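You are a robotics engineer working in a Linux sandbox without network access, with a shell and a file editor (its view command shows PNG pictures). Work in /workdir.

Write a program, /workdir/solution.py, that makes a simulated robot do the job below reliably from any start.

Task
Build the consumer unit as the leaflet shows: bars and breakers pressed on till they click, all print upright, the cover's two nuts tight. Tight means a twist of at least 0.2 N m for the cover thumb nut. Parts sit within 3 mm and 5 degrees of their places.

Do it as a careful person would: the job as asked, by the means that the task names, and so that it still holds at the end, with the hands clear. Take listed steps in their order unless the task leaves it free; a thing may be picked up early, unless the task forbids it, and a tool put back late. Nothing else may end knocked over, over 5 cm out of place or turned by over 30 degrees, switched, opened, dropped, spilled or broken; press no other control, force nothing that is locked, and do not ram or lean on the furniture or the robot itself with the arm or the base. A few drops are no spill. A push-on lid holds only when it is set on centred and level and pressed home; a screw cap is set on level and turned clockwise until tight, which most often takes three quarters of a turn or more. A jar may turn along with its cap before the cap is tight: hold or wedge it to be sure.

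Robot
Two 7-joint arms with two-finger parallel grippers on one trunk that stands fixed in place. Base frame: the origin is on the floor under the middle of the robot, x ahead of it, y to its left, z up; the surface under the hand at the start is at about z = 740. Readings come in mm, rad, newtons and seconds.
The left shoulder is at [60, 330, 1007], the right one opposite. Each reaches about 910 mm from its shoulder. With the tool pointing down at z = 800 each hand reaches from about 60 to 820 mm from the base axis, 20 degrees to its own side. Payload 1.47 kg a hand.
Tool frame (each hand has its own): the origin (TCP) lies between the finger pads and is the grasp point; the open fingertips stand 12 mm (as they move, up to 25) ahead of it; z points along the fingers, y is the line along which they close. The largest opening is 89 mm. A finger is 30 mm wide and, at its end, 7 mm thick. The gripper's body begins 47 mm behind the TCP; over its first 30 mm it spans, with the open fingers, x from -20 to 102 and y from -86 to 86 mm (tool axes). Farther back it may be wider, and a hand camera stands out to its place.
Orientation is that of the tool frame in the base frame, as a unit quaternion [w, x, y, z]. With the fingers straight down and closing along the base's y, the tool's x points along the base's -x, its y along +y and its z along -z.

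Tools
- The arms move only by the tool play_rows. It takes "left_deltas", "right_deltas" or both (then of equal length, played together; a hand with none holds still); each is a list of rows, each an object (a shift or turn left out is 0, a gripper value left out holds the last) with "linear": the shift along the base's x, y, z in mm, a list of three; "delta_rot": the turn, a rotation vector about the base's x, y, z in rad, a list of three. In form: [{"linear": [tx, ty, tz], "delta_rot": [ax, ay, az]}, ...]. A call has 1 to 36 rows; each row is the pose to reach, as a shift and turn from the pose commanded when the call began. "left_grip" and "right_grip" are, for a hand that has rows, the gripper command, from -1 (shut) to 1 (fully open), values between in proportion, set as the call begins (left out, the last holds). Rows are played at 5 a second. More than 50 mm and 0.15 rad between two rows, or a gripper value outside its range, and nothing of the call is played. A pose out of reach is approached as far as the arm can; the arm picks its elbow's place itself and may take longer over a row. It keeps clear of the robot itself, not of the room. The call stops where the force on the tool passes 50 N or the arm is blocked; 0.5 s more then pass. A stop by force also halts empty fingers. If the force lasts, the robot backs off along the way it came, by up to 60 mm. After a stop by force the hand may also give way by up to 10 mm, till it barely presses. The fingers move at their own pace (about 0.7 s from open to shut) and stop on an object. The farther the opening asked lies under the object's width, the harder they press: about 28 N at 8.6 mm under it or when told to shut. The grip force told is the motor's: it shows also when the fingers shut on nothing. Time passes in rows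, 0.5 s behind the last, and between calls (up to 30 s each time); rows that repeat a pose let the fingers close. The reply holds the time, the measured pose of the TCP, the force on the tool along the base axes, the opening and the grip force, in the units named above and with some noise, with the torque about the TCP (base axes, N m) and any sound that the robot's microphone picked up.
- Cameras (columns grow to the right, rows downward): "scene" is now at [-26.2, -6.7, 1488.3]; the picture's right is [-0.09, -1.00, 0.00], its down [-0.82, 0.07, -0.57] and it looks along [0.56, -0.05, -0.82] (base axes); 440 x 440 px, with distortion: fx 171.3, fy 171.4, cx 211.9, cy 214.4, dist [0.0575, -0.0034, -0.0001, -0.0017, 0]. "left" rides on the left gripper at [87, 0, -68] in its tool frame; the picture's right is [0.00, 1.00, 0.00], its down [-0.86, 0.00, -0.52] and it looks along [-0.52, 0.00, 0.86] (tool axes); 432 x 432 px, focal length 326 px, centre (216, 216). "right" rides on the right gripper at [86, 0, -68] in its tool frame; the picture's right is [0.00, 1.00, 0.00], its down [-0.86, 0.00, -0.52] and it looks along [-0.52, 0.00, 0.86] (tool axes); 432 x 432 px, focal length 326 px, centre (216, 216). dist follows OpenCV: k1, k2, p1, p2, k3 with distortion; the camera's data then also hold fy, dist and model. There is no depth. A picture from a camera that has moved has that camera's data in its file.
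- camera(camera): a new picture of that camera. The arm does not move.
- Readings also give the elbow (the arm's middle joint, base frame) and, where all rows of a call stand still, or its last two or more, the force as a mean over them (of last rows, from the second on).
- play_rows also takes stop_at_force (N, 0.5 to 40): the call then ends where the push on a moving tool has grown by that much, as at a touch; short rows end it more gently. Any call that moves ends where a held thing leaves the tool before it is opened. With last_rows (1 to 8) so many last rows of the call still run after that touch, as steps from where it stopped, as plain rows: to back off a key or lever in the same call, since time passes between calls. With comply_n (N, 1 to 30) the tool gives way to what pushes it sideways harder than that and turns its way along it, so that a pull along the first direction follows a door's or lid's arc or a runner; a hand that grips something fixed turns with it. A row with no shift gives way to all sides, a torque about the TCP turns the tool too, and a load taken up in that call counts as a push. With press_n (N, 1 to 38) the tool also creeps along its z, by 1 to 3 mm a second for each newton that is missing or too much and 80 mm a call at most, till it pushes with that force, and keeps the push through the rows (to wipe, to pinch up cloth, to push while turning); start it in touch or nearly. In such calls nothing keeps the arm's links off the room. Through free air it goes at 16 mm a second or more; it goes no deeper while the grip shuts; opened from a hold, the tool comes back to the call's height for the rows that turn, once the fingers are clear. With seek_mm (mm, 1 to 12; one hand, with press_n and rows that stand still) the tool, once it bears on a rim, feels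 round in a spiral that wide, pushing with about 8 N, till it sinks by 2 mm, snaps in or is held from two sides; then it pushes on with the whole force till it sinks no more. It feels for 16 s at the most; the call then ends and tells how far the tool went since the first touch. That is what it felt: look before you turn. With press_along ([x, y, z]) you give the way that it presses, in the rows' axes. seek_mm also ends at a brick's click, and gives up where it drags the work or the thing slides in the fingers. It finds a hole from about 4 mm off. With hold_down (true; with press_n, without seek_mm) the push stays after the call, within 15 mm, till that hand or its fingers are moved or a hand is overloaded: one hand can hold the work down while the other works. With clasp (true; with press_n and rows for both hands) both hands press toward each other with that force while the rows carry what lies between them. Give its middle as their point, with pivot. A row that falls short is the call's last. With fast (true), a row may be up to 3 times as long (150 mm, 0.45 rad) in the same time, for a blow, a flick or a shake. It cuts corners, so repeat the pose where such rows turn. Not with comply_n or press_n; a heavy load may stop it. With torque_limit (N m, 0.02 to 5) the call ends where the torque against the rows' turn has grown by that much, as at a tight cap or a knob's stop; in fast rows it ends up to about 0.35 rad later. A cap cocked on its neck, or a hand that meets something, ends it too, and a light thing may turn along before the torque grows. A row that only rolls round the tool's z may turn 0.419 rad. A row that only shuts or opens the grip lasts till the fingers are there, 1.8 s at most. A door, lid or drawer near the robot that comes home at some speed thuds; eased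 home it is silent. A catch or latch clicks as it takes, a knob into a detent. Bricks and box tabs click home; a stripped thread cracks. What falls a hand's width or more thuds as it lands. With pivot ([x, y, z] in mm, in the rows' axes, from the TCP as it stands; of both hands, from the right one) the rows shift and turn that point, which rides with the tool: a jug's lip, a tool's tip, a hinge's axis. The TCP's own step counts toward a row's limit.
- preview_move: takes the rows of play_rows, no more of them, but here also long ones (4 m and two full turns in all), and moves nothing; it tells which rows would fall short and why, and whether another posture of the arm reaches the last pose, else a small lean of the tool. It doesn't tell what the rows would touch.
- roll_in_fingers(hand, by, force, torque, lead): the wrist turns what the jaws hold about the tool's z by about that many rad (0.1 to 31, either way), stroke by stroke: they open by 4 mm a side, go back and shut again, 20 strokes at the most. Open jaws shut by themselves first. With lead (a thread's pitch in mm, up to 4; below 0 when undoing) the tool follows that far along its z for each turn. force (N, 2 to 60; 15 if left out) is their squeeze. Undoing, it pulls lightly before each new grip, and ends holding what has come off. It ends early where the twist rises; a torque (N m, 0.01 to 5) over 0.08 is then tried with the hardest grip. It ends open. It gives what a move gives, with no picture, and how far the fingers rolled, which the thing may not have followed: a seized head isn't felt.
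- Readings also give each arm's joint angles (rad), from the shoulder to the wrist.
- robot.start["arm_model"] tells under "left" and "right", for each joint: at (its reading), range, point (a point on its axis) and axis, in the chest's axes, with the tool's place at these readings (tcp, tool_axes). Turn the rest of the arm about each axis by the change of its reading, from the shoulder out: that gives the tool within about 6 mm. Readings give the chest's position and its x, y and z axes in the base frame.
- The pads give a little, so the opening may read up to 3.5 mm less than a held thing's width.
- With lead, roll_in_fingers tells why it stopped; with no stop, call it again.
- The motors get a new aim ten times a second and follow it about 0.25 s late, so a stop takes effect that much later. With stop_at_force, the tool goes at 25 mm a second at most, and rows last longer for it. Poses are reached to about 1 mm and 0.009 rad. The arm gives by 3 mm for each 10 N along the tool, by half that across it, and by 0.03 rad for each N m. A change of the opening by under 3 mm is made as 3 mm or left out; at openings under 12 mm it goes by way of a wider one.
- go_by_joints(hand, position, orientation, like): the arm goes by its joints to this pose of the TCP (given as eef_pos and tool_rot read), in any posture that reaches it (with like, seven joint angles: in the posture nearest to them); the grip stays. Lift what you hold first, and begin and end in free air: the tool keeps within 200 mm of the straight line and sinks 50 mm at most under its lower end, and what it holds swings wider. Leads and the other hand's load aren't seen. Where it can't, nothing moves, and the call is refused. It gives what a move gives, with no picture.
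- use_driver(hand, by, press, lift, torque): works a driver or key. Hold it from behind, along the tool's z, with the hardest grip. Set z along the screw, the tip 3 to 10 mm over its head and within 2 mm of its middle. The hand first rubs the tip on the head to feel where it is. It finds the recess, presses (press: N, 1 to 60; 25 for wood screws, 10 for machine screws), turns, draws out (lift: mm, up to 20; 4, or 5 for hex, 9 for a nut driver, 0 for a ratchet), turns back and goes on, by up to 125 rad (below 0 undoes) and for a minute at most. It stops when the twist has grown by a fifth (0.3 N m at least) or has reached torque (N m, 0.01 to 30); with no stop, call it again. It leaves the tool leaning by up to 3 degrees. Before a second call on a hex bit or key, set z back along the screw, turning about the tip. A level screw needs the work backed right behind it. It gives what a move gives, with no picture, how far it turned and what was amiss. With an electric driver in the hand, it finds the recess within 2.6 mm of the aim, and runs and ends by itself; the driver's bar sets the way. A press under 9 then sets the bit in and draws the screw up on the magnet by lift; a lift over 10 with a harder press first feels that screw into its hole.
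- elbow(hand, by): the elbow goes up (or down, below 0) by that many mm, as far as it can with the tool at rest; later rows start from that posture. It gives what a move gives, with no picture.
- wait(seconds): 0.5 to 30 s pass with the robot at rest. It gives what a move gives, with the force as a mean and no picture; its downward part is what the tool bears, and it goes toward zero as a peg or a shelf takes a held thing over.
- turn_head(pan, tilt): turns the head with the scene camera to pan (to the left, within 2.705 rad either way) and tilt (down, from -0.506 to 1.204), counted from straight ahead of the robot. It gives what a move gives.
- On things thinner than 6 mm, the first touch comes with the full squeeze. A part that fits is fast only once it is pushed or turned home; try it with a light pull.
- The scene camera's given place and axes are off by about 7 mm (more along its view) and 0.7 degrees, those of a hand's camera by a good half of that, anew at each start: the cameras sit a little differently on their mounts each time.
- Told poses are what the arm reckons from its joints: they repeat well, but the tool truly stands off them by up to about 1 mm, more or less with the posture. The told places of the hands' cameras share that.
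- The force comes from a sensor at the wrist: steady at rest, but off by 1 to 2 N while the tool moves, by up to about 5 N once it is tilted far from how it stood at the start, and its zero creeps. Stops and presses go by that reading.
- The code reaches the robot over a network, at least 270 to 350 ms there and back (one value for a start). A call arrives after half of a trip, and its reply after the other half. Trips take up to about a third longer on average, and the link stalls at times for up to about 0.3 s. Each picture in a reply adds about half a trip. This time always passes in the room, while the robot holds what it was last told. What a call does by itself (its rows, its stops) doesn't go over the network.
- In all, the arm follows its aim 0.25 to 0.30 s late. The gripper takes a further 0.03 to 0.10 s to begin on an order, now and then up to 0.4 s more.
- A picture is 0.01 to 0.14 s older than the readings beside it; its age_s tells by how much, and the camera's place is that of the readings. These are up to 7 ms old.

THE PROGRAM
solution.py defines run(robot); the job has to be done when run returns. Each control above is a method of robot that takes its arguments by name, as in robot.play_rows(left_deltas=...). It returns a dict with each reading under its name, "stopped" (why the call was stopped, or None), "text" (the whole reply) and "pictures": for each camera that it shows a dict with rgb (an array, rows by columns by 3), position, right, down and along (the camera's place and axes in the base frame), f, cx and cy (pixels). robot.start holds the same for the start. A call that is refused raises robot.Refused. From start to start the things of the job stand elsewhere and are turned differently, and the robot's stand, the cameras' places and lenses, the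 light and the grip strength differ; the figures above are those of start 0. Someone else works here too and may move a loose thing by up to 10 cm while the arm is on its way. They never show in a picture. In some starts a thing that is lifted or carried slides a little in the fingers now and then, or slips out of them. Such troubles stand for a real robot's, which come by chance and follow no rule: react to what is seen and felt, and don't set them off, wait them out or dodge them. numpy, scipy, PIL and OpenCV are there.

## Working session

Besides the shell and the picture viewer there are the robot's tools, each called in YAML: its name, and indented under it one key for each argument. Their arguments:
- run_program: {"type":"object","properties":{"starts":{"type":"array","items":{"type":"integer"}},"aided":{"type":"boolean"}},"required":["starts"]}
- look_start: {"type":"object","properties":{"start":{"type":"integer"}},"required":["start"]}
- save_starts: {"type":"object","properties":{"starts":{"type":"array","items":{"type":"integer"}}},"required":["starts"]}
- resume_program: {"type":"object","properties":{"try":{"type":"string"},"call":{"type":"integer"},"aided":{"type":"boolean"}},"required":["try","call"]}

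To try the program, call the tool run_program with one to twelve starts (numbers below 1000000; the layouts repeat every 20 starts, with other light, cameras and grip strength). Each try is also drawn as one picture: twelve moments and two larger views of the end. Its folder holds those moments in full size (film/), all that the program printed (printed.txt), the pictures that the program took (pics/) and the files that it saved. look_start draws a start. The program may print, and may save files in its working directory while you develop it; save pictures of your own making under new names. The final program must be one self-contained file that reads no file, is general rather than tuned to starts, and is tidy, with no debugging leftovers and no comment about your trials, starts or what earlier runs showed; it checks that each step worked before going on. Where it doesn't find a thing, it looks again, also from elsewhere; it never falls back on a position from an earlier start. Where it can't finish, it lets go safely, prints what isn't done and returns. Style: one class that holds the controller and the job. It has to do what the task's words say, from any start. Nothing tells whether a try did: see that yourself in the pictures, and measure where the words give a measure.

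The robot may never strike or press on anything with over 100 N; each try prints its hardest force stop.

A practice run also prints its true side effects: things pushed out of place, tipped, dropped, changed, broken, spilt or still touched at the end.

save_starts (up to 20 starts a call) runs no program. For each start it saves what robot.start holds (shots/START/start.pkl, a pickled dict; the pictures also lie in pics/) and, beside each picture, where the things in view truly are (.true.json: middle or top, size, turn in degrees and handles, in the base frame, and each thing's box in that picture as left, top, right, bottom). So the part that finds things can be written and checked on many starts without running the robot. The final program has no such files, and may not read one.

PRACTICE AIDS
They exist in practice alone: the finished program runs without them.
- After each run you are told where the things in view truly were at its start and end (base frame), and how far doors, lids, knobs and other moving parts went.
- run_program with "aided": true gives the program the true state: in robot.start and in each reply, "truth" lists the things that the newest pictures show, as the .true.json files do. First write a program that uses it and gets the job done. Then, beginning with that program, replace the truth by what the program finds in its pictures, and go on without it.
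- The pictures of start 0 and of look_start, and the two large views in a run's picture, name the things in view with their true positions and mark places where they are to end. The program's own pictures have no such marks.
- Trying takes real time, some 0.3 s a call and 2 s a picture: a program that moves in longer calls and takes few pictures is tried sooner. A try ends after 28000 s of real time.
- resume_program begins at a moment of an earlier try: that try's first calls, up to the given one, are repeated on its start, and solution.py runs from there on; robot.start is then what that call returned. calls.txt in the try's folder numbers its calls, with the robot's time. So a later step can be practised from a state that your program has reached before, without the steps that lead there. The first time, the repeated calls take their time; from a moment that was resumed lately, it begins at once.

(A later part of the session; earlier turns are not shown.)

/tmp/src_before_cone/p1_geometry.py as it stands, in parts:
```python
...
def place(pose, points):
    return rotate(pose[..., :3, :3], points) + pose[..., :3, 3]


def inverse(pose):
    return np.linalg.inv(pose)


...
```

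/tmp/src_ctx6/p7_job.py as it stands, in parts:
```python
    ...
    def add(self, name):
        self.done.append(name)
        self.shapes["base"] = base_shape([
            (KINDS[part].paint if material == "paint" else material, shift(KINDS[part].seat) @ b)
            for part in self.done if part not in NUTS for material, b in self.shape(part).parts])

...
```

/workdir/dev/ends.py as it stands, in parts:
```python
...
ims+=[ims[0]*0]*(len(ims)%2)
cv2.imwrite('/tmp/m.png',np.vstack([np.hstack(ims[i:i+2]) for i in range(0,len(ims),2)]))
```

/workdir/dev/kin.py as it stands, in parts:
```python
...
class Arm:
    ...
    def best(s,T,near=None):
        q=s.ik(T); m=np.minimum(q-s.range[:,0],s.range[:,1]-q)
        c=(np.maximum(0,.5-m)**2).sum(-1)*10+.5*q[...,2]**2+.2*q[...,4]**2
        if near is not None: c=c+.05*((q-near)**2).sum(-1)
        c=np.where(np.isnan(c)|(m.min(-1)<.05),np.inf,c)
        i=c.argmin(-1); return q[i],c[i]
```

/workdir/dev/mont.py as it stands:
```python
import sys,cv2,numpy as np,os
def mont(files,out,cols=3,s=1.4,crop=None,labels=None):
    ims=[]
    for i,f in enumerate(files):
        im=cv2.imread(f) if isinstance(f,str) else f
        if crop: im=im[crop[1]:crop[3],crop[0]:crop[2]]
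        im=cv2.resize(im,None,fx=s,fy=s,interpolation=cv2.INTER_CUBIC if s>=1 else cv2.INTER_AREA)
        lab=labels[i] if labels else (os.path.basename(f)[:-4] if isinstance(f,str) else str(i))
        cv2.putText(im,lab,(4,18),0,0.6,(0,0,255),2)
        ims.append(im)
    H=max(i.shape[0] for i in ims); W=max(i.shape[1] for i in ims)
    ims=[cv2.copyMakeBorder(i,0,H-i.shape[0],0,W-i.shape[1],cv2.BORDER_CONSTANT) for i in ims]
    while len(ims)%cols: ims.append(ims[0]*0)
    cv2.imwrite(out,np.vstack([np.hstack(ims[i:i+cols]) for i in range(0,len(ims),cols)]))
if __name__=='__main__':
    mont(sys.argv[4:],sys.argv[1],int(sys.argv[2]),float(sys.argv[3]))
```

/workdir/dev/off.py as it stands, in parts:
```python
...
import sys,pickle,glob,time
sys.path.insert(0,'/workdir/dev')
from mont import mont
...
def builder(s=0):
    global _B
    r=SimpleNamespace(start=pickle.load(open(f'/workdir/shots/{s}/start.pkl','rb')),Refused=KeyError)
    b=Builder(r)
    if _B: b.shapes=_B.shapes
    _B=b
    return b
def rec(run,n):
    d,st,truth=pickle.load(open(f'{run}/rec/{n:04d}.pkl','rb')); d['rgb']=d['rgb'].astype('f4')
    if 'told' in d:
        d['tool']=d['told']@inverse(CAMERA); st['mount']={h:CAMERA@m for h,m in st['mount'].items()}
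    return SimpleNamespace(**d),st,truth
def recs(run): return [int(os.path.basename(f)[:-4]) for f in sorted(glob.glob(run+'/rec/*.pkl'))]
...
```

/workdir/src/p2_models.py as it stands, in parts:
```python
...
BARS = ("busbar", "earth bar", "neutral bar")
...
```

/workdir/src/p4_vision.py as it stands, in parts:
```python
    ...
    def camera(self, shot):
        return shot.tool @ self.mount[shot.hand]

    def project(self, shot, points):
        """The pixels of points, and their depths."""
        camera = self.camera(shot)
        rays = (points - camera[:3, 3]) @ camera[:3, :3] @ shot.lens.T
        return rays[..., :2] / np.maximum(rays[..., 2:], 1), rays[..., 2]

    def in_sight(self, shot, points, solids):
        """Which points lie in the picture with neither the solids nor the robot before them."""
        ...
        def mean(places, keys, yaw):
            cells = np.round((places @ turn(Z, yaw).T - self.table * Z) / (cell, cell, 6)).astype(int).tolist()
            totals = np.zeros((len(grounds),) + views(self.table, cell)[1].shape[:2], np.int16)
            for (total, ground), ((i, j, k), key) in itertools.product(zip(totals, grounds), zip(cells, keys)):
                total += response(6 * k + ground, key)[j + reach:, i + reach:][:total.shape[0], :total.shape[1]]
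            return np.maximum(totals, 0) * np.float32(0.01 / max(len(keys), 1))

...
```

```bash
cd /workdir/dev; cat > /tmp/t13.py <<'E'
import sys; sys.path.insert(0,'/workdir/dev')
from off import *
b=builder(); ims={}
for run in sorted(glob.glob('/workdir/runs/030_*')+glob.glob('/workdir/runs/035_*')):
    s=int(run.split('start')[1]); ns=recs(run)
    if s%20 in ims: continue
    st=rec(run,ns[17])[1]; b.mount=st['mount']; B=st['poses']['base']; best=None
    for n in ns[8:16]:
        shot=rec(run,n)[0]; P=place(B,np.array([(x,y,8.) for x in range(-90,91,15) for y in (-55,-10,58)])); v=b.in_sight(shot,P,B@b.shapes['base'].boxes[2:]).mean()+b.in_sight(shot,P+6*Z,B@b.shapes['base'].boxes).mean()
        if best is None or v>best[0]: best=v,shot
    shot=best[1]; plane=B@np.array([[.65,0,-104],[0,-.65,78],[0,0,12],[0,0,1]])
    im=cv2.warpPerspective(shot.rgb.astype(np.uint8)[:,:,::-1].copy(),shot.lens@inverse(b.camera(shot))[:3]@plane,(320,230),flags=cv2.INTER_CUBIC|cv2.WARP_INVERSE_MAP)
    cv2.putText(im,str(s),(3,16),0,.6,(0,0,255),2); ims[s%20]=im
cv2.imwrite('/tmp/m.png',np.vstack([np.hstack([ims[i] for i in range(k,k+5)]) for k in range(0,20,5)]))
E
python /tmp/t13.py
```

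```text
(no output)
```

View /tmp/m.png

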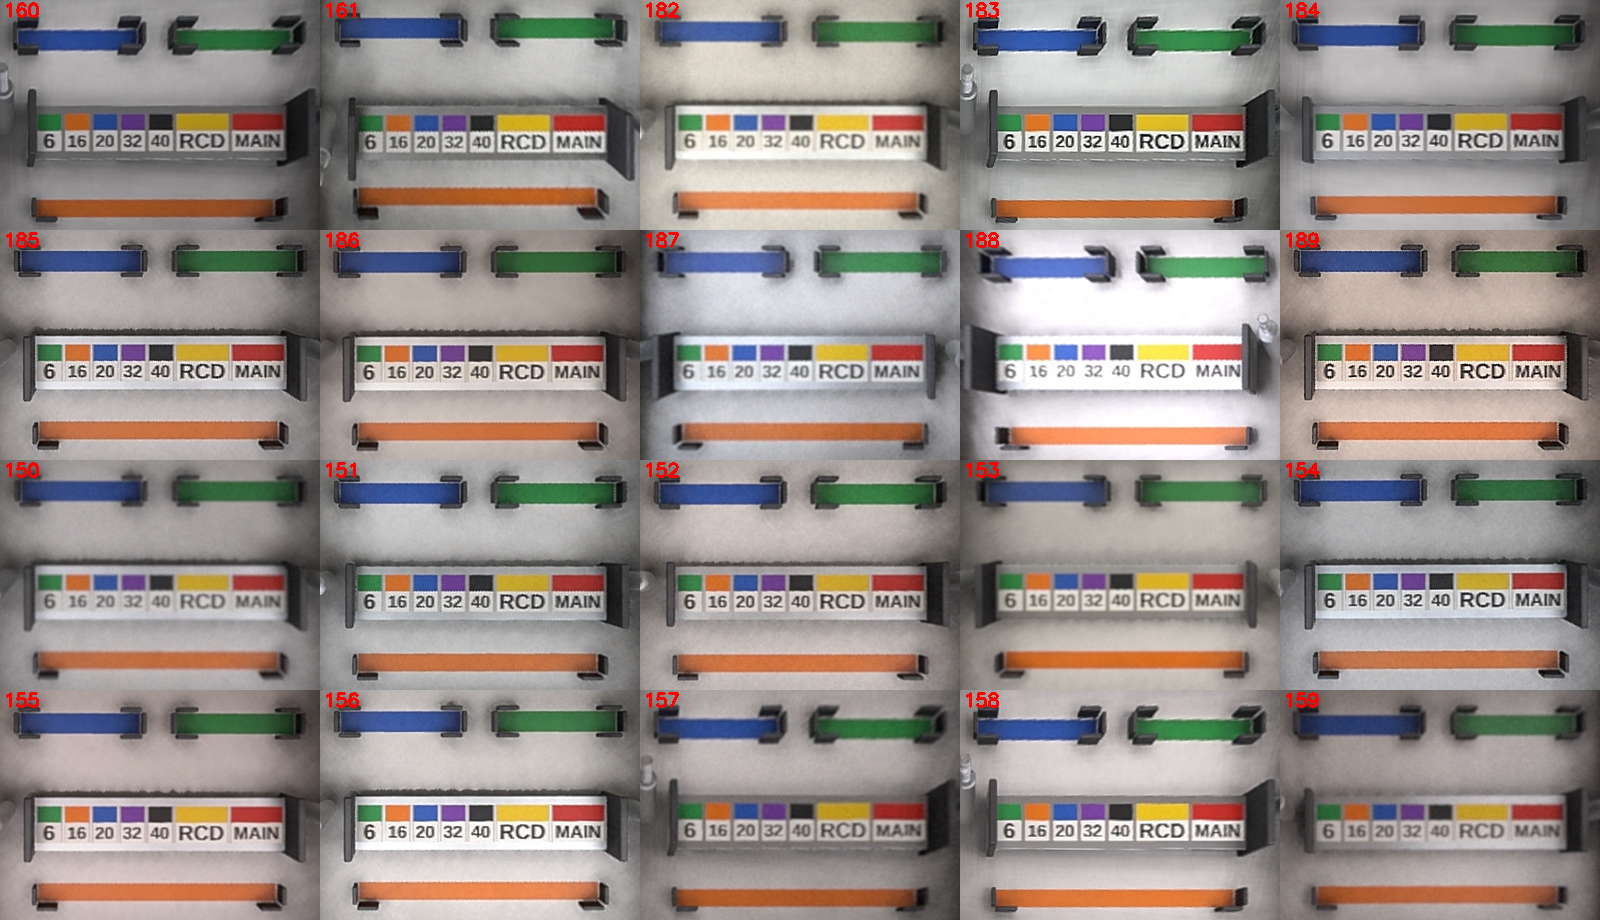

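```bash
cd /workdir/dev; cat > /tmp/t14.py <<'E'
import sys; sys.path.insert(0,'/workdir/dev')
from off import *
b=builder(); rows={n:[] for n in BARS}
for run in sorted(glob.glob('/workdir/runs/035_*')):
    got=set()
    for n in recs(run)[16:70]:
        shot,st,truth=rec(run,n); b.mount=st['mount']
        for name in BARS:
            if name in st['poses'] and name not in got:
                c=place(st['poses'][name],12*Z); u,d=b.project(shot,c)
                if d<200 and (abs(u-216)<90).all():
                    got.add(name); s=260*d/326/(190 if name=='busbar' else 110); M=np.array([[s,0,130-s*u[0]],[0,s,130-s*u[1]]]); rows[name].append(cv2.warpAffine(shot.rgb.astype(np.uint8)[:,:,::-1].copy(),M,(260,260),flags=cv2.INTER_CUBIC))
out=[]
for name in BARS:
    r=(rows[name]*2)[:12]; out+=[np.hstack(r[:6]),np.hstack(r[6:])]
cv2.imwrite('/tmp/m.png',np.vstack(out))
E
python /tmp/t14.py; cp /tmp/m.png /tmp/bars.png; ls ../runs/035_start188 ../runs/035_start188/film
```

```text
../runs/035_start188:
calls.txt
film
film.png
log.txt
pics
printed.txt
rec
snap
solution.py

../runs/035_start188/film:
00_0s.png
01_47s.png
02_98s.png
03_187s.png
04_294s.png
05_454s.png
06_662s.png
07_817s.png
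08_1010s.png
09_1311s.png
10_1615s.png
11_1899s.png
```

View /tmp/bars.png

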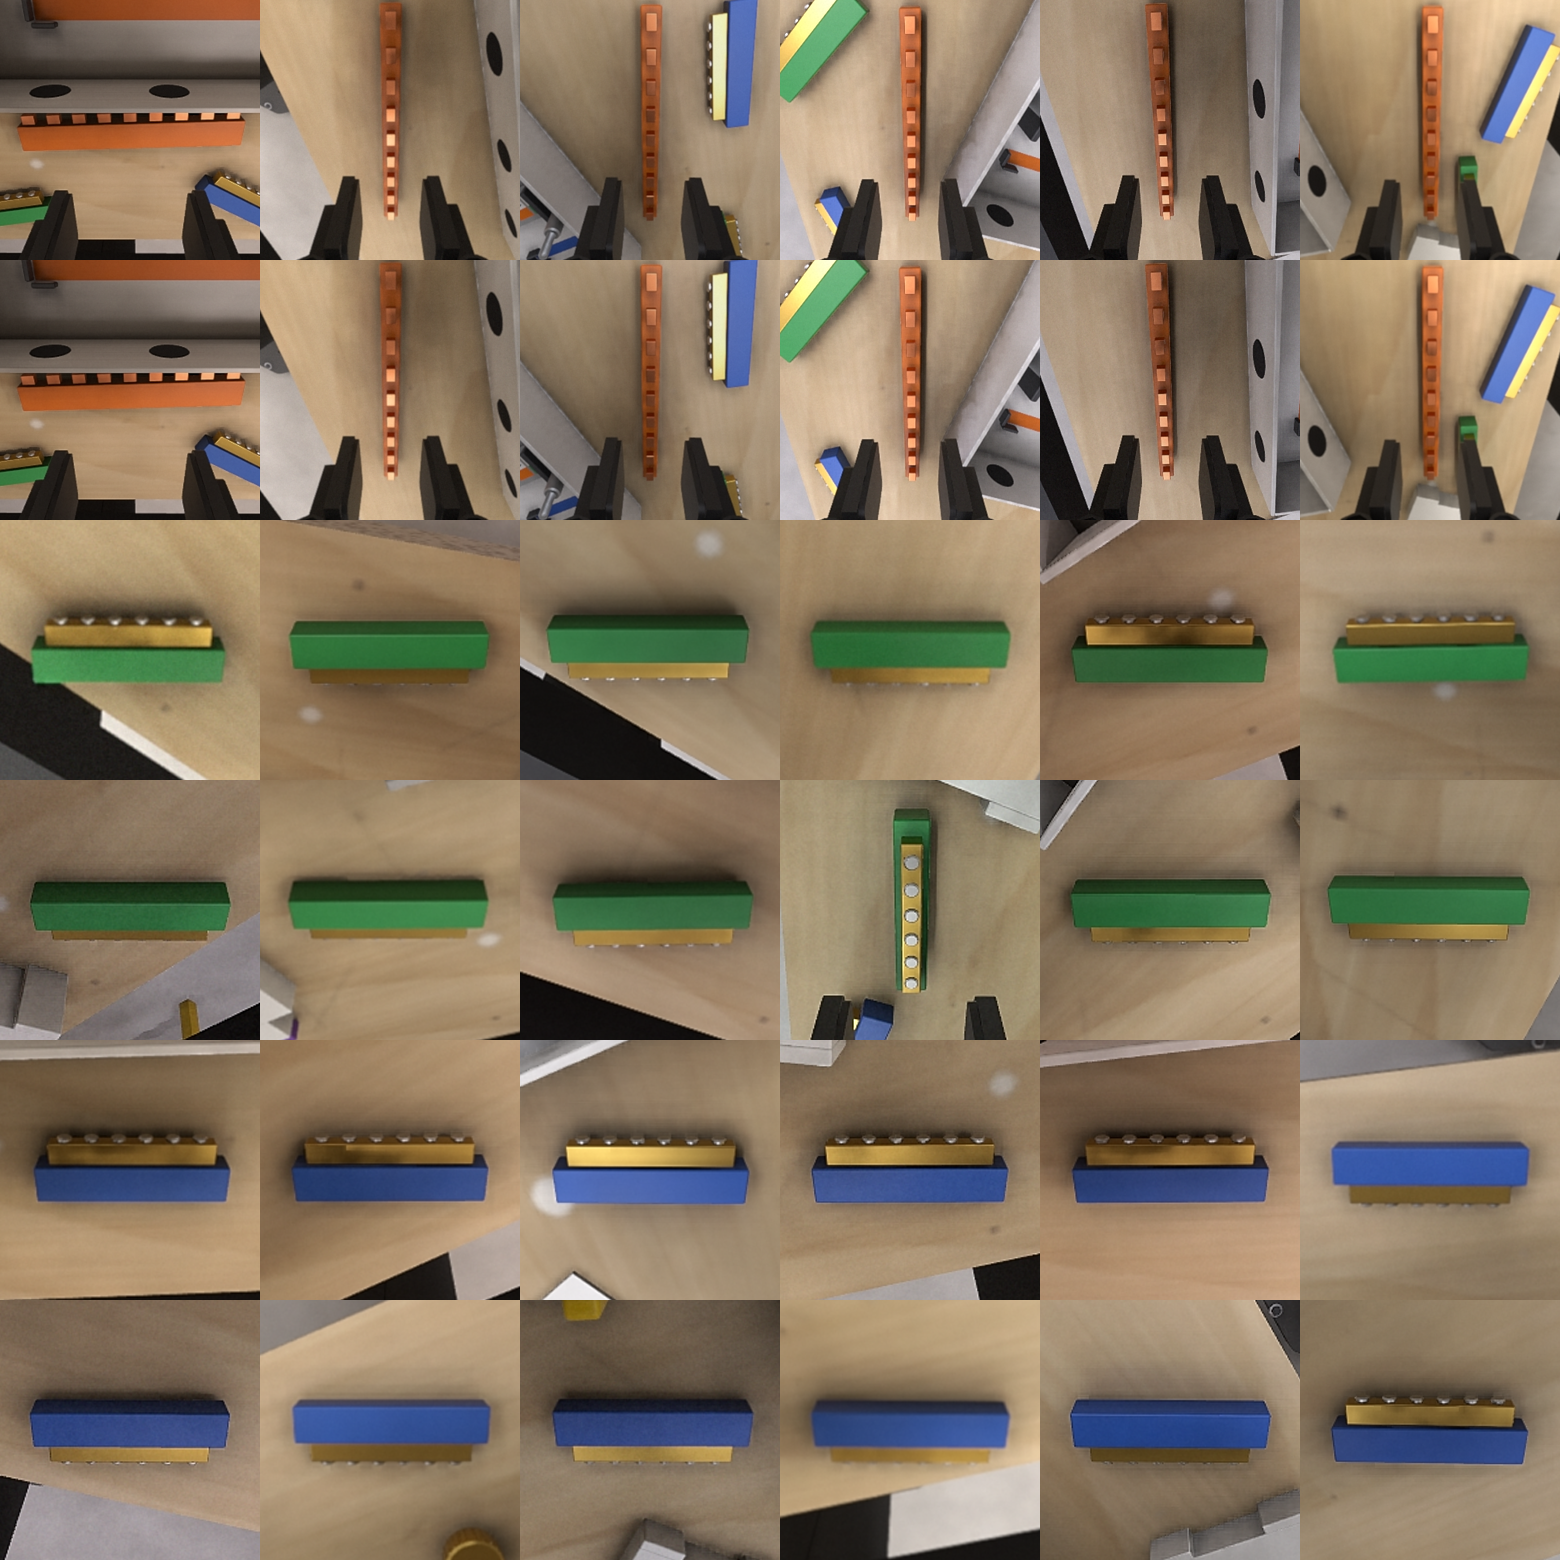

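View /workdir/runs/035_start188/film.png

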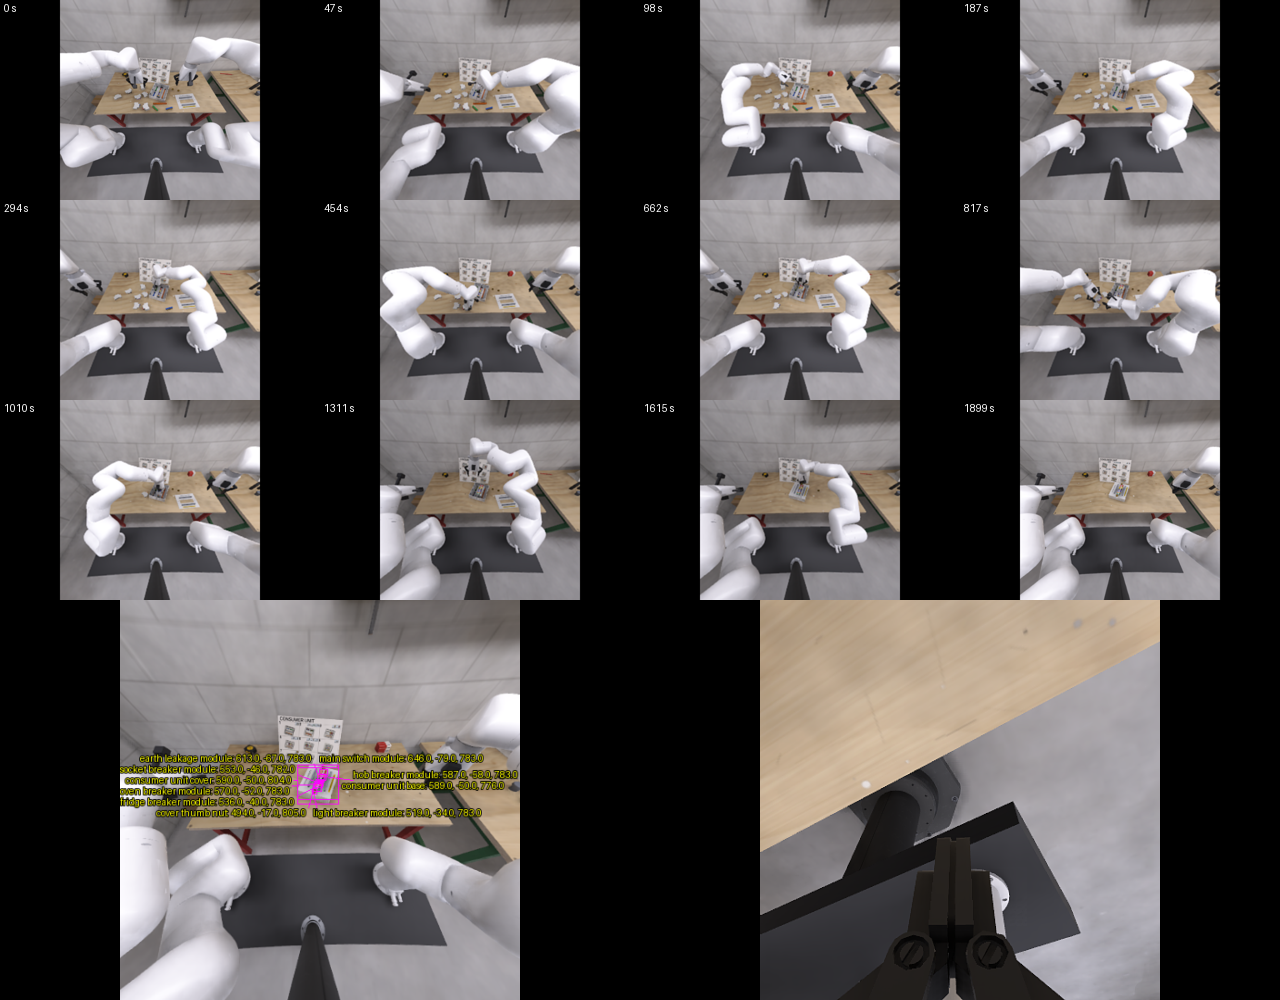

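```bash
cd /workdir; cat dev/hooks.py | head -70; for s in 185 187; do echo "---- $s"; grep -n "does not go down" runs/035_start$s/log.txt | head -1 | cut -d: -f1 | while read n; do sed -n "$((n-32)),$((n+45))p" runs/035_start$s/log.txt | cut -c1-170; done; done
```

```text
# ================= development hooks (not part of the final program) =================
import os as _os, pickle as _pickle, time as _time, traceback as _tb, sys as _sys
_LOG = None
def log(*a):
    global _LOG
    if _LOG is None: _LOG = open('log.txt', 'w', buffering=1)
    _LOG.write(' '.join(np.array2string(x, precision=2, suppress_small=True, max_line_width=250) if isinstance(x, np.ndarray) else ('%.3f' % x if isinstance(x, float) else str(x)) for x in a) + '\n')
def pose6(p): return np.r_[p[:3, 3], np.degrees(turn_vector(p[:3, :3]))]
class _Proxy:
    def __init__(s, robot):
        s._r = robot; s.start = robot.start; s.Refused = robot.Refused; s.n = 0; s.truth = None; s.t = 0
    def __getattr__(s, name):
        f = getattr(s._r, name)
        def g(**kw):
            s.n += 1
            try: r = f(**kw)
            except s.Refused as e:
                log('  #%d' % s.n, name, 'REFUSED', str(e)[:200]); raise
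            if 'truth' in r: s.truth = r['truth']
            if name == 'wait' and kw['seconds'] == 0.5: s.t = r['time_s']
            elif name != 'camera':
                h = kw.get('hand') or ('left' if 'left_deltas' in kw else 'right')
                d = ''
                if name == 'play_rows':
                    rows = kw[h + '_deltas']; d = '%dx %s %s' % (len(rows), np.round(rows[-1]['linear'], 1), np.round(rows[-1]['delta_rot'], 3))
                    d += ' ' + ' '.join('%s=%s' % (k, v if isinstance(v, bool) else np.round(v, 2)) for k, v in kw.items() if not k.endswith('_deltas'))
                ex = [l for l in r['text'].split('\n') if l and not l.startswith(('left_', 'right_', 'chest', 'head', 'time_s', 'left joints', 'right joints', 'truth'))]
                s.t = r['time_s']
                if 'like' in kw and abs(np.array(kw['like']) - r[h + '_joint angles']).max() > 0.45: log('TROUBLE posture', np.array(kw['like']))
                log('  #%d t%.0f' % (s.n, r['time_s']), h[0], name[:4], d, '->', r[h + '_eef_pos'], 'F', r.get(h + '_mean force') or r[h + '_force'], 'T', r[h + '_wrist_torque'], 'w', r[h + '_width'], r[h + '_joint angles'] if name != 'play_rows' else '', ' | '.join(ex)[:300])
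            return r
        return g
def _wrap(name, after=None, before=None):
    f = getattr(Builder, name, None)
    if f is None: return
    def g(self, *a, **k):
        if before: before(self, *a, **k)
        t = _time.process_time()
        try: r = f(self, *a, **k)
        finally: pass
        if after: after(self, r, _time.process_time() - t, *a, **k)
        return r
    setattr(Builder, name, g)
def snapshot(self):
    return {k: v for k, v in self.__dict__.items() if k not in ('robot', 'shapes', 'surveys')}
def _shot(self, shot, t, hand):
    _os.makedirs('rec', exist_ok=True)
    shot.n = self.robot.n
    d = dict(vars(shot)); d['rgb'] = d['rgb'].astype(np.uint8)
    st = snapshot(self); st['state'] = {k: v for k, v in st['state'].items() if k != 'pictures'}
    _pickle.dump((d, st, self.robot.truth), open('rec/%04d.pkl' % shot.n, 'wb'))
    log('  #%d shot' % shot.n, hand)
_wrap('shoot', _shot)
_wrap('calibrate', lambda s, r, t, *a: log('calibrated cpu', t, 'table', s.table, 'base', pose6(s.poses['base']), 'L', pose6(inverse(CAMERA)@s.mount['left']), s.gains['left'], 'R', pose6(inverse(CAMERA)@s.mount['right']), s.gains['right']))
_wrap('detect', lambda s, r, t, names, shots, *a, **k: log('detect cpu', t, [x.n for x in shots], 'missing', [n for n in names if n not in s.poses], {n: np.round(pose6(s.poses[n])[:3]).tolist() for n in names if n in s.poses}))
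exec(open('/workdir/dev/hooks2.py').read())
def run(robot):
    p = _Proxy(robot); t = _time.time()
    try:
        dev_run(p)
    except Exception:
        log(_tb.format_exc()); print(_tb.format_exc()[-600:])
    log('END sim %.0f real %.0f cpu %.0f calls %d' % (p.t, _time.time() - t, _time.process_time(), p.n))
---- 185
    measure light breaker 20 score 0.823 share 0.912 moved [ 0.27 -0.75 -1.25 -0.97  0.24  0.25]
  #639 t1121 r play 1x [ 1.6  6.  -7.5] [-0.013 -0.011  0.001]  -> [451.2, 110.3, 990.5] F [0.8, -0.5, 0.2] T [0.06, 0.08, 0.05] w 56.800  stops so far: 1, the hardest at
  #640 t1125 r play 14x [ 17.1  29.5 -59.4] [-0.004 -0.005 -0.001] stop_at_force=7 -> [468.5, 140.5, 931.5] F [0.6, -0.4, 0.1] T [0.05, 0.05, 0.05] w 56.800  stops so far
  #641 t1126 r play 1x [0. 0. 0.] [0. 0. 0.] right_grip=-1.0 -> [468.5, 140.0, 931.6] F [0.53, -0.67, 0.34] T [0.07, 0.02, 0.05] w 45.200  stops so far: 1, the hardest at
  #643 shot right
    gripped off [-0.27  0.   -0.19  0.   -0.24  0.  ] traced 102
  #644 t1130 l play 1x [0. 0. 0.] [0. 0. 0.] left_grip=1.0 -> [491.8, 182.1, 887.4] F [-0.56, 0.78, -0.93] T [-0.14, 0.1, 0.04] w 88.800  stops so far: 1, the hardest at 
  #645 t1131 l play 3x [31.5 57.6 38.3] [0. 0. 0.]  -> [523.0, 239.2, 925.3] F [-0.7, 0.7, -0.8] T [-0.14, 0.09, 0.07] w 88.800  stops so far: 1, the hardest at 50 N
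  #647 shot right
    track light breaker edges 0.907
== pass_on @647 right ['light breaker']
 -- seat right
  #648 t1137 l go_b  -> [360.0, 469.5, 1039.8] F [-0.2, 0.5, -0.8] T [-0.07, -0.03, 0.0] w 88.800 [-0.478, -0.51, 0.033, 2.307, 0.019, 1.34, 0.044] stops so far: 1, the h
  #649 t1140 r go_b  -> [548.2, 122.0, 1026.0] F [0.6, -0.3, -1.0] T [0.05, 0.07, 0.02] w 45.200 [0.803, 0.414, -0.054, 1.429, -0.03, 0.984, 1.984] stops so far: 1, the h
  #650 t1142 r go_b  -> [541.3, 15.9, 901.6] F [0.5, -0.4, -0.9] T [0.08, 0.05, 0.0] w 45.200 [0.712, 0.471, -0.108, 1.6, 0.052, 1.075, 2.082] stops so far: 1, the hardes
  #652 shot right
    track light breaker edges 0.917
    measure base 1 score 0.752 share 0.530 moved [ 0.09 -0.1  -0.   -0.   -0.   -0.14]
  #653 t1146 r play 2x [ 0.  -1.4 -0.7] [ 0.001 -0.    -0.002]  -> [541.1, 12.4, 900.5] F [0.6, -0.3, -1.1] T [0.05, 0.08, 0.0] w 45.200  stops so far: 1, the hardest at 
  #654 t1148 r play 2x [0.3 1.3 0.3] [-0.001 -0.    -0.002]  -> [541.4, 14.6, 900.5] F [0.7, -0.2, -1.0] T [0.05, 0.08, 0.0] w 45.200  stops so far: 1, the hardest at 50 
  #655 t1151 r play 12x [  0.   -0.6 -58.9] [ 0.002 -0.    -0.005] stop_at_force=7 -> [541.7, 13.8, 841.5] F [0.5, -0.2, -0.9] T [0.04, 0.05, 0.0] w 45.200  stops so far:
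  #657 shot right
    track light breaker edges 0.899
    measure base 1 score 0.700 share 0.418 moved [ 0.15  0.29 -0.03 -0.   -0.    0.01]
  #658 t1154 r play 2x [ 0.2 -2.8 -0.2] [ 0.002 -0.     0.006]  -> [541.3, 11.8, 841.1] F [-0.2, 1.7, -0.5] T [0.16, 0.07, 0.08] w 45.200  stops so far: 1, the hardest at
  #659 t1155 r play 2x [ 0.5 -0.7  0.4] [-0.004 -0.001 -0.002]  -> [541.6, 11.2, 841.2] F [-0.1, 2.8, -1.5] T [0.25, 0.12, 0.12] w 45.200  stops so far: 1, the hardest at
  #660 t1156 r play 2x [ 0.3 -0.2  0.3] [-0.008 -0.003 -0.002]  -> [541.3, 11.7, 841.5] F [-0.6, 3.0, -1.8] T [0.29, 0.18, 0.11] w 45.200  stops so far: 1, the hardest at
  #661 t1158 r play 2x [ 0.5 -0.6  0.1] [ 0.001 -0.     0.001]  -> [542.1, 11.5, 842.0] F [-0.8, 3.2, -1.4] T [0.32, 0.18, 0.12] w 45.200  stops so far: 1, the hardest at
  #662 t1159 r play 2x [-0.1 -0.5 -0.3] [ 0.001 -0.     0.001]  -> [542.0, 11.2, 842.0] F [0.0, 4.2, -1.2] T [0.38, 0.11, 0.18] w 45.200  stops so far: 1, the hardest at 
  #663 t1162 r play 10x [ -0.1  -0.3 -27.4] [-0.001  0.003 -0.002] stop_at_force=4 -> [543.3, 11.3, 821.2] F [0.5, 3.1, -0.9] T [0.32, 0.07, 0.14] w 45.200  stops so far:
  #664 t1164 r play 6x [0. 0. 0.] [0. 0. 0.] press_n=10 press_along=[ 0  0 -1] comply_n=1.5 -> [545.0, 12.2, 820.9] F [-0.38, 1.17, 7.25] T [0.2, 0.2, 0.03] w 45.200  sto
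  #665 t1166 r play 6x [0. 0. 0.] [0. 0. 0.] press_n=1 press_along=[ 0  0 -1] comply_n=1.5 -> [543.1, 12.3, 820.2] F [1.04, 1.55, 1.57] T [0.13, 0.17, 0.03] w 45.200  sto
TROUBLE advance it does not go down to its place
  #666 t1168 r play 6x [ 0.   0.  81.1] [0. 0. 0.]  -> [543.6, 11.8, 900.5] F [0.7, -0.4, -0.9] T [0.08, 0.07, -0.01] w 45.200  stops so far: 1, the hardest at 50 N
== pass_on @666 right ['light breaker']
 -- seat right
  #667 t1169 r go_b  -> [541.7, 14.3, 900.4] F [0.5, -0.5, -0.9] T [0.09, 0.06, 0.0] w 45.200 [0.714, 0.469, -0.112, 1.607, 0.052, 1.068, 2.082] stops so far: 1, the hard
  #669 shot right
    track light breaker edges 0.875 SLID [-0.58 -0.   -0.19 -0.01  0.36 -0.  ]
    measure base 1 score 0.764 share 0.558 moved [ 0.09 -0.47 -0.02 -0.   -0.    0.05]
  #670 t1172 r play 2x [-0.5 -0.4  0.4] [-0.005  0.001 -0.001]  -> [540.7, 13.2, 901.3] F [0.6, -0.2, -1.1] T [0.05, 0.06, 0.0] w 45.200  stops so far: 1, the hardest at 
  #671 t1176 r play 12x [  0.5   0.4 -59.5] [-0.006  0.001 -0.001] stop_at_force=7 -> [541.6, 13.7, 841.6] F [0.6, -0.4, -0.9] T [0.07, 0.08, 0.0] w 45.200  stops so far:
  #673 shot right
    track light breaker edges 0.830
    measure base 1 score 0.704 share 0.424 moved [-0.01  0.43 -0.02 -0.   -0.    0.02]
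  #674 t1179 r play 2x [ 0.1 -2.9 -0. ] [ 0.004 -0.    -0.001]  -> [541.6, 11.5, 841.6] F [0.7, -0.3, -1.3] T [0.08, 0.08, 0.01] w 45.200  stops so far: 1, the hardest at
  #675 t1181 r play 2x [ 0.2 -0.7  0.1] [ 0.003 -0.    -0.001]  -> [541.8, 11.3, 842.1] F [-0.1, 1.9, -0.8] T [0.21, 0.11, 0.08] w 45.200  stops so far: 1, the hardest at
  #676 t1182 r play 2x [ 0.  -0.5 -0.3] [-0.004 -0.001  0.002]  -> [541.9, 11.2, 842.1] F [-0.1, 1.8, -0.8] T [0.25, 0.11, 0.08] w 45.200  stops so far: 1, the hardest at
  #677 t1183 r play 2x [-0.1 -0.4 -0.3] [-0.004 -0.001  0.002]  -> [541.7, 10.9, 842.0] F [1.1, 3.2, -1.3] T [0.31, 0.07, 0.15] w 45.200  stops so far: 1, the hardest at 
  #678 t1184 r play 2x [ 0.1 -0.2 -0.2] [-0.003  0.001 -0.003]  -> [541.7, 10.9, 842.0] F [1.0, 3.1, -1.3] T [0.31, 0.06, 0.15] w 45.200  stops so far: 1, the hardest at 
  #679 t1187 r play 10x [  0.1  -0.2 -27.2] [-0.003  0.001 -0.004] stop_at_force=4 -> [542.1, 11.7, 821.4] F [1.8, 2.9, -1.6] T [0.32, 0.13, 0.23] w 45.200  stops so far:
  #680 t1189 r play 6x [0. 0. 0.] [0. 0. 0.] press_n=10 press_along=[ 0  0 -1] comply_n=1.5 -> [542.5, 12.6, 819.7] F [-1.08, 0.64, 6.64] T [0.14, 0.06, 0.34] w 45.200  s
  #681 t1191 r play 6x [0. 0. 0.] [0. 0. 0.] press_n=1 press_along=[ 0  0 -1] comply_n=1.5 -> [542.4, 12.7, 819.9] F [1.89, 1.66, 2.02] T [0.18, 0.07, 0.08] w 45.200  sto
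  #682 t1192 r play 1x [0. 0. 0.] [0. 0. 0.] right_grip=0.12 -> [541.1, 12.2, 817.8] F [0.88, -0.23, 1.63] T [0.06, 0.13, 0.01] w 50.400  stops so far: 1, the hardest at 
  #683 t1194 r play 6x [ 0.   0.  84.2] [0. 0. 0.]  -> [541.5, 12.5, 902.5] F [0.6, -0.5, -0.1] T [0.07, 0.07, -0.01] w 50.400  stops so far: 1, the hardest at 50 N
== fasten @683 light breaker []
  #684 t1196 r go_b  -> [544.5, 4.7, 879.0] F [0.8, -0.6, -0.1] T [0.09, 0.09, -0.02] w 50.400 [0.635, 0.48, -0.038, 1.651, 0.023, 1.011, 2.086] stops so far: 1, the hard
  #685 t1197 r play 1x [0. 0. 0.] [0. 0. 0.] right_grip=0.12 -> [545.1, 4.1, 879.4] F [0.57, -0.39, -0.04] T [0.07, 0.07, 0.0] w 50.400  stops so far: 1, the hardest at 5
  #687 shot right
    measure base 1 score 0.733 share 0.577 moved [ 0.1  -0.21 -0.07 -0.   -0.   -0.01]
    measure light breaker 4 score 0.743 share 0.683 moved [ 0.18  0.52  2.87 -1.43 -2.01  0.85]
  #688 t1200 r play 1x [0. 0. 0.] [0. 0. 0.] right_grip=-1.0 -> [545.1, 4.1, 879.4] F [0.54, -0.41, -0.03] T [0.07, 0.05, 0.0] w 0.000  stops so far: 1, the hardest at 50
  #689 t1202 r play 4x [  0.1  -0.2 -25.2] [-0.001 -0.001  0.002]  -> [544.9, 3.9, 853.8] F [0.8, -0.4, 0.0] T [0.06, 0.09, 0.0] w 0.000  stops so far: 1, the hardest at 
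  #690 t1204 r play 8x [  0.3   0.  -21.6] [ 0.    -0.003  0.002] stop_at_force=4 -> [545.8, 4.8, 838.1] F [0.6, -0.7, 0.6] T [0.07, 0.08, 0.01] w 0.000  stops so far: 1,
  #691 t1207 r play 7x [-0.7 -1.   0. ] [0. 0. 0.] press_n=6 press_along=[ 0  0 -1] -> [545.6, 4.4, 838.1] F [0.09, -0.55, 6.09] T [0.07, 0.15, 0.01] w 0.000  stops so fa
  #692 t1209 r play 7x [-0.9 -0.7  0. ] [0. 0. 0.] press_n=10 press_along=[ 0  0 -1] -> [545.5, 3.9, 838.2] F [0.44, -0.21, 9.82] T [0.07, 0.19, 0.01] w 0.000  stops so f
  #693 t1211 r play 7x [-0.9 -0.1  0. ] [0. 0. 0.] press_n=14 press_along=[ 0  0 -1] -> [545.4, 3.9, 838.2] F [0.27, -1.09, 13.96] T [0.04, 0.24, 0.02] w 0.000  stops so 
  #694 t1213 r play 7x [-0.9 -0.4  0. ] [0. 0. 0.] press_n=18 press_along=[ 0  0 -1] -> [545.5, 3.9, 838.2] F [-1.08, -1.13, 18.13] T [0.04, 0.3, 0.0] w 0.000  stops so f
  #695 t1216 r play 8x [-1.7 -0.5  0. ] [0. 0. 0.] press_n=22 press_along=[ 0  0 -1] -> [545.4, 3.9, 838.3] F [0.22, -1.79, 21.72] T [0.03, 0.32, 0.03] w 0.000  stops so 
  #696 t1218 r play 8x [-1.4 -0.8  0. ] [0. 0. 0.] press_n=26 press_along=[ 0  0 -1] -> [545.3, 3.6, 838.2] F [0.02, -1.86, 25.77] T [0.0, 0.37, 0.02] w 0.000  stops so f
  #697 t1221 r play 8x [-1.5 -0.5  0. ] [0. 0. 0.] press_n=30 press_along=[ 0  0 -1] -> [543.5, 3.0, 834.2] F [-0.46, -2.78, 28.16] T [-0.05, 0.44, 0.01] w 0.000  heard: 
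  #698 t1224 r play 10x [ 2.7  1.3 -0. ] [0. 0. 0.] press_n=20.0 press_along=[ 0  0 -1] -> [543.6, 3.1, 834.2] F [-1.25, -3.02, 20.31] T [-0.01, 0.31, 0.03] w 0.000  stop
  #699 t1227 r play 10x [ 2.7  1.3 -0. ] [0. 0. 0.] press_n=10.0 press_along=[ 0  0 -1] -> [543.9, 3.0, 834.1] F [-1.03, -1.46, 10.24] T [0.04, 0.23, 0.0] w 0.000  stops 
  #700 t1229 r play 10x [ 2.7  1.3 -0. ] [0. 0. 0.] press_n=1.5 press_along=[ 0  0 -1] -> [545.2, 4.0, 834.0] F [0.65, -0.62, 1.81] T [0.07, 0.13, 0.0] w 0.000  stops so 
    pressed light breaker True
  #701 t1231 r play 3x [ 0.  0. 45.] [0. 0. 0.]  -> [545.3, 3.9, 878.0] F [0.5, -0.7, -0.3] T [0.1, 0.05, -0.01] w 0.000  stops so far: 1, the hardest at 50 N
  #702 t1232 r play 1x [0. 0. 0.] [0. 0. 0.] right_grip=0.12 -> [545.6, 3.9, 878.8] F [0.74, -0.5, -0.08] T [0.08, 0.1, -0.01] w 50.000  stops so far: 1, the hardest at 5
  #704 shot right
---- 187
  #394 t694 r go_b  -> [359.8, -469.9, 1039.9] F [0.3, 0.2, 0.2] T [-0.06, 0.05, -0.01] w 88.800 [-0.475, -0.508, 0.03, 2.307, 0.016, 1.34, 0.049] 
  #395 t697 l go_b  -> [488.4, -147.4, 900.3] F [0.3, -0.2, -1.8] T [0.03, 0.05, 0.0] w 44.900 [0.761, 0.66, 0.113, 1.304, -0.073, 1.187, 1.115] 
  #397 shot left
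TROUBLE advance it is the other way round
== pass_on @397 left ['hob breaker']
 -- seat left
  #398 t704 l go_b  -> [574.5, -130.9, 1038.9] F [0.5, -0.7, -2.0] T [0.07, 0.04, 0.01] w 44.900 [0.703, 0.56, 0.035, 1.152, -0.003, 1.152, -2.094] 
  #399 t705 l go_b  -> [503.6, -143.0, 900.6] F [-0.2, 0.4, -2.0] T [-0.06, -0.03, -0.01] w 44.900 [0.77, 0.684, 0.073, 1.265, -0.052, 1.194, -2.058] 
  #401 shot left
    track hob breaker edges 0.827 SLID [ 0.03 -0.   -0.09  0.    0.46 -0.  ]
    measure base 1 score 0.804 share 0.586 moved [ 1.09  0.15 -0.06 -0.   -0.   -0.08]
    measure leaflet 1 score 0.143 share 0.218 moved [3.45 6.06 0.   0.   0.   0.1 ]
  #402 t710 l play 12x [  0.5   0.4 -58.9] [ 0.002 -0.006 -0.003] stop_at_force=7 -> [503.8, -143.2, 842.3] F [0.4, 0.0, -1.7] T [0.03, 0.05, 0.01] w 44.900  
  #404 shot left
    track hob breaker edges 0.808
    measure base 1 score 0.768 share 0.531 moved [-0.34  0.08 -0.07  0.    0.    0.07]
  #405 t714 l play 2x [ 2.6  0.8 -0.3] [ 0.003 -0.     0.006]  -> [506.5, -141.7, 841.7] F [0.4, -0.2, -1.9] T [0.03, 0.05, 0.0] w 44.900  
  #406 t715 l play 2x [-0.1 -0.5  0.3] [-0.006  0.002 -0.001]  -> [506.5, -142.6, 842.6] F [0.4, -0.2, -1.8] T [0.05, 0.04, 0.01] w 44.900  
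  #407 t716 l play 2x [-0.1  0.2 -0.4] [ 0.001  0.001 -0.001]  -> [506.7, -142.7, 842.4] F [0.3, -0.2, -1.8] T [0.04, 0.04, 0.0] w 44.900  
  #408 t718 l play 2x [-0.3  0.3 -0.3] [ 0.002 -0.005 -0.001]  -> [506.4, -142.4, 842.1] F [0.5, -0.1, -1.9] T [0.03, 0.06, 0.0] w 44.900  
  #409 t720 l play 10x [ -0.   0. -27.] [ 0.001  0.002 -0.002] stop_at_force=4 -> [506.8, -143.3, 830.5] F [0.5, -0.5, -0.4] T [0.0, 0.05, 0.01] w 44.900  stopped in row 
  #410 t722 l play 6x [0. 0. 0.] [0. 0. 0.] press_n=10 press_along=[ 0  0 -1] comply_n=1.5 -> [506.9, -143.5, 830.4] F [-0.29, -0.06, 7.03] T [0.15, 0.06, 0.04] w 44.900 
 -- wiggle left
  #411 t730 l play 36x [-0. -0.  0.] [ 0.  0. -0.] press_n=4 press_along=[ 0  0 -1] pivot=[ -6.64  -1.74 -69.8 ] -> [506.0, -142.9, 830.6] F [2.2, -2.6, 1.7] T [-0.06, -0
  #412 t732 l play 6x [0. 0. 0.] [0. 0. 0.] press_n=10 press_along=[ 0  0 -1] comply_n=1.5 -> [506.2, -143.1, 830.5] F [-1.02, 0.24, 8.0] T [-0.01, 0.03, 0.03] w 44.900  
 -- wiggle left
  #413 t740 l play 36x [-0. -0.  0.] [ 0.  0. -0.] press_n=4 press_along=[ 0  0 -1] pivot=[ -6.67  -1.57 -69.8 ] -> [505.0, -142.7, 830.5] F [0.7, -1.3, 2.9] T [0.05, -0.
  #414 t742 l play 6x [0. 0. 0.] [0. 0. 0.] press_n=10 press_along=[ 0  0 -1] comply_n=1.5 -> [505.9, -142.7, 830.0] F [-0.19, -0.5, 7.38] T [0.17, 0.01, 0.04] w 44.900  
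 -- wiggle left
  #415 t750 l play 36x [-0. -0.  0.] [ 0.  0. -0.] press_n=4 press_along=[ 0  0 -1] pivot=[ -6.68  -1.44 -69.81] -> [504.4, -143.0, 830.4] F [0.1, -1.7, 3.4] T [0.13, 0.0
  #416 t752 l play 6x [0. 0. 0.] [0. 0. 0.] press_n=10 press_along=[ 0  0 -1] comply_n=1.5 -> [504.4, -142.9, 830.2] F [-1.29, -0.25, 7.65] T [0.2, 0.03, 0.0] w 44.900  
  #417 t754 l play 6x [0. 0. 0.] [0. 0. 0.] press_n=1 press_along=[ 0  0 -1] comply_n=1.5 -> [504.4, -142.8, 830.4] F [0.81, -2.22, 2.32] T [-0.04, 0.0, -0.04] w 44.900  
TROUBLE advance it does not go down to its place
  #418 t756 l play 5x [ 0.   0.  71.1] [0. 0. 0.]  -> [504.4, -141.2, 900.4] F [0.4, -0.2, -1.9] T [0.04, 0.04, 0.01] w 44.900  
== pass_on @418 left ['hob breaker']
 -- seat left
  #419 t758 l go_b  -> [487.2, -242.8, 1031.9] F [0.1, -0.4, -2.1] T [0.05, -0.02, 0.03] w 44.900 [0.885, 0.623, 0.096, 1.094, -0.117, 1.101, -2.171] 
  #420 t759 l go_b  -> [503.8, -140.9, 899.1] F [0.4, -0.1, -2.2] T [0.03, 0.08, 0.02] w 44.900 [0.77, 0.672, 0.07, 1.288, -0.054, 1.178, -2.063] 
  #422 shot left
    track hob breaker edges 0.847 SLID [ 0.11 -0.   -0.23 -0.   -0.1   0.  ]
    measure base 1 score 0.812 share 0.588 moved [ 0.13  0.03 -0.09 -0.   -0.    0.07]
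    measure leaflet 1 score 0.150 share 0.218 moved [2.84 5.14 0.   0.   0.   0.22]
  #423 t764 l play 2x [-1.1 -1.4  1.2] [-0.001  0.001  0.002]  -> [502.4, -144.4, 902.9] F [0.7, -0.3, -1.8] T [0.05, 0.08, 0.0] w 44.900  
  #424 t765 l play 2x [ 1.2  1.4 -1.4] [-0.001  0.001  0.002]  -> [503.6, -143.6, 901.0] F [0.5, -0.3, -1.7] T [0.06, 0.05, 0.01] w 44.900  
  #425 t768 l play 12x [ -0.    0.6 -58.7] [-0.001  0.001  0.002] stop_at_force=7 -> [503.6, -142.3, 842.9] F [0.6, -0.3, -1.3] T [0.05, 0.07, 0.0] w 44.900  
  #427 shot left
    track hob breaker edges 0.848
    measure base 1 score 0.778 share 0.526 moved [ 0.03 -0.01  0.02  0.    0.   -0.02]
    measure leaflet 1 score 0.000 share 0.000 moved [0.96 2.54 0.   0.   0.   1.65]
  #428 t772 l play 2x [ 3.1 -0.3 -0.3] [ 0.005 -0.    -0.007]  -> [506.9, -142.7, 842.2] F [0.4, -0.2, -1.8] T [0.04, 0.06, 0.02] w 44.900  
  #429 t773 l play 2x [-0.3  0.3  0.1] [-0.002  0.001  0.001]  -> [506.8, -142.7, 842.2] F [0.4, -0.3, -1.7] T [0.05, 0.04, 0.01] w 44.900  
  #430 t774 l play 2x [-0.2  0.3  0.1] [-0.002  0.001  0.001]  -> [505.8, -142.0, 842.4] F [0.5, -0.2, -1.8] T [0.05, 0.06, 0.0] w 44.900  
  #431 t776 l play 2x [ 0.6 -0.2 -0. ] [ 0.004 -0.     0.001]  -> [507.1, -142.7, 842.2] F [0.3, -0.1, -1.9] T [0.03, 0.03, 0.01] w 44.900  
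  #432 t777 l play 2x [-0.4  0.3  0.1] [-0.002  0.001  0.001]  -> [505.6, -142.1, 842.8] F [0.3, -0.2, -1.8] T [0.06, 0.03, 0.01] w 44.900  
  #433 t779 l play 10x [  0.9  -0.2 -27.4] [-0.003  0.001  0.001] stop_at_force=4 -> [506.9, -142.1, 830.4] F [0.7, -0.6, -0.6] T [0.07, 0.09, 0.02] w 44.900  stopped in 
  #434 t781 l play 6x [0. 0. 0.] [0. 0. 0.] press_n=10 press_along=[ 0  0 -1] comply_n=1.5 -> [507.0, -142.3, 830.1] F [-0.94, 0.86, 6.94] T [0.2, 0.04, 0.01] w 44.900  
 -- wiggle left
  #435 t789 l play 36x [-0. -0.  0.] [ 0.  0. -0.] press_n=4 press_along=[ 0  0 -1] pivot=[ -6.98  -1.61 -69.99] -> [506.2, -142.3, 830.5] F [1.2, -2.1, 3.6] T [0.07, 0.0
  #436 t791 l play 6x [0. 0. 0.] [0. 0. 0.] press_n=10 press_along=[ 0  0 -1] comply_n=1.5 -> [506.1, -142.5, 830.2] F [-1.0, 0.04, 8.07] T [0.07, 0.02, 0.06] w 44.900  
 -- wiggle left
  #437 t799 l play 36x [-0. -0.  0.] [ 0.  0. -0.] press_n=4 press_along=[ 0  0 -1] pivot=[ -6.85  -1.48 -70.01] -> [505.2, -142.7, 830.4] F [1.1, -2.0, 3.6] T [0.05, 0.0
  #438 t801 l play 6x [0. 0. 0.] [0. 0. 0.] press_n=10 press_along=[ 0  0 -1] comply_n=1.5 -> [505.3, -142.8, 830.2] F [-0.98, -0.05, 7.93] T [0.07, 0.0, -0.1] w 44.900  
 -- wiggle left
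  #439 t809 l play 36x [-0. -0.  0.] [ 0.  0. -0.] press_n=4 press_along=[ 0  0 -1] pivot=[ -6.92  -0.9  -70.01] -> [503.5, -142.7, 830.3] F [0.4, -2.8, 2.5] T [0.02, 0.0
  #440 t811 l play 6x [0. 0. 0.] [0. 0. 0.] press_n=10 press_along=[ 0  0 -1] comply_n=1.5 -> [503.5, -142.9, 830.0] F [-1.35, -0.35, 7.66] T [0.09, -0.03, -0.15] w 44.90
  #441 t813 l play 6x [0. 0. 0.] [0. 0. 0.] press_n=1 press_along=[ 0  0 -1] comply_n=1.5 -> [503.6, -143.1, 830.3] F [1.33, -2.66, 2.09] T [0.03, 0.0, -0.04] w 44.900  
TROUBLE advance it does not go down to its place
  #442 t815 l play 5x [ 0.   0.  71.9] [0. 0. 0.]  -> [503.6, -141.7, 900.1] F [0.4, -0.4, -1.8] T [0.08, 0.03, 0.01] w 44.900  
== pass_on @442 left ['hob breaker']
 -- put_down left
  #443 t818 l go_b  -> [420.6, 82.3, 929.4] F [0.3, -0.5, -1.8] T [0.11, 0.04, 0.0] w 44.900 [0.656, 0.01, -0.049, 2.121, -0.014, 1.11, -0.794] 
  #444 t819 l go_b  -> [450.0, 37.4, 901.8] F [0.2, -0.5, -2.0] T [0.09, 0.05, 0.01] w 44.900 [0.667, 0.134, -0.021, 2.073, -0.002, 0.939, -0.923] 
  #445 t825 l play 26x [  -0.    -0.  -102.2] [0. 0. 0.] stop_at_force=3 -> [450.0, 37.3, 809.2] F [-0.1, 0.0, -0.3] T [0.06, 0.03, 0.01] w 44.900  stopped in row 26 (lef
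  #446 t827 l play 1x [0. 0. 0.] [0. 0. 0.] left_grip=0.19 -> [450.1, 37.3, 809.2] F [0.32, -0.21, -0.71] T [0.04, 0.07, 0.01] w 53.200  
  #447 t828 l play 4x [-0.1  0.1 92.6] [ 0.003  0.    -0.   ]  -> [449.2, 37.3, 901.8] F [0.3, -0.3, -0.9] T [0.08, 0.04, 0.0] w 53.200  
== search @447 []
 -- look_for hob breaker
  #448 t830 l play 1x [0. 0. 0.] [0. 0. 0.] left_grip=1.0 -> [449.3, 37.1, 901.8] F [0.28, -0.46, -0.83] T [0.1, 0.04, 0.01] w 88.800  
```

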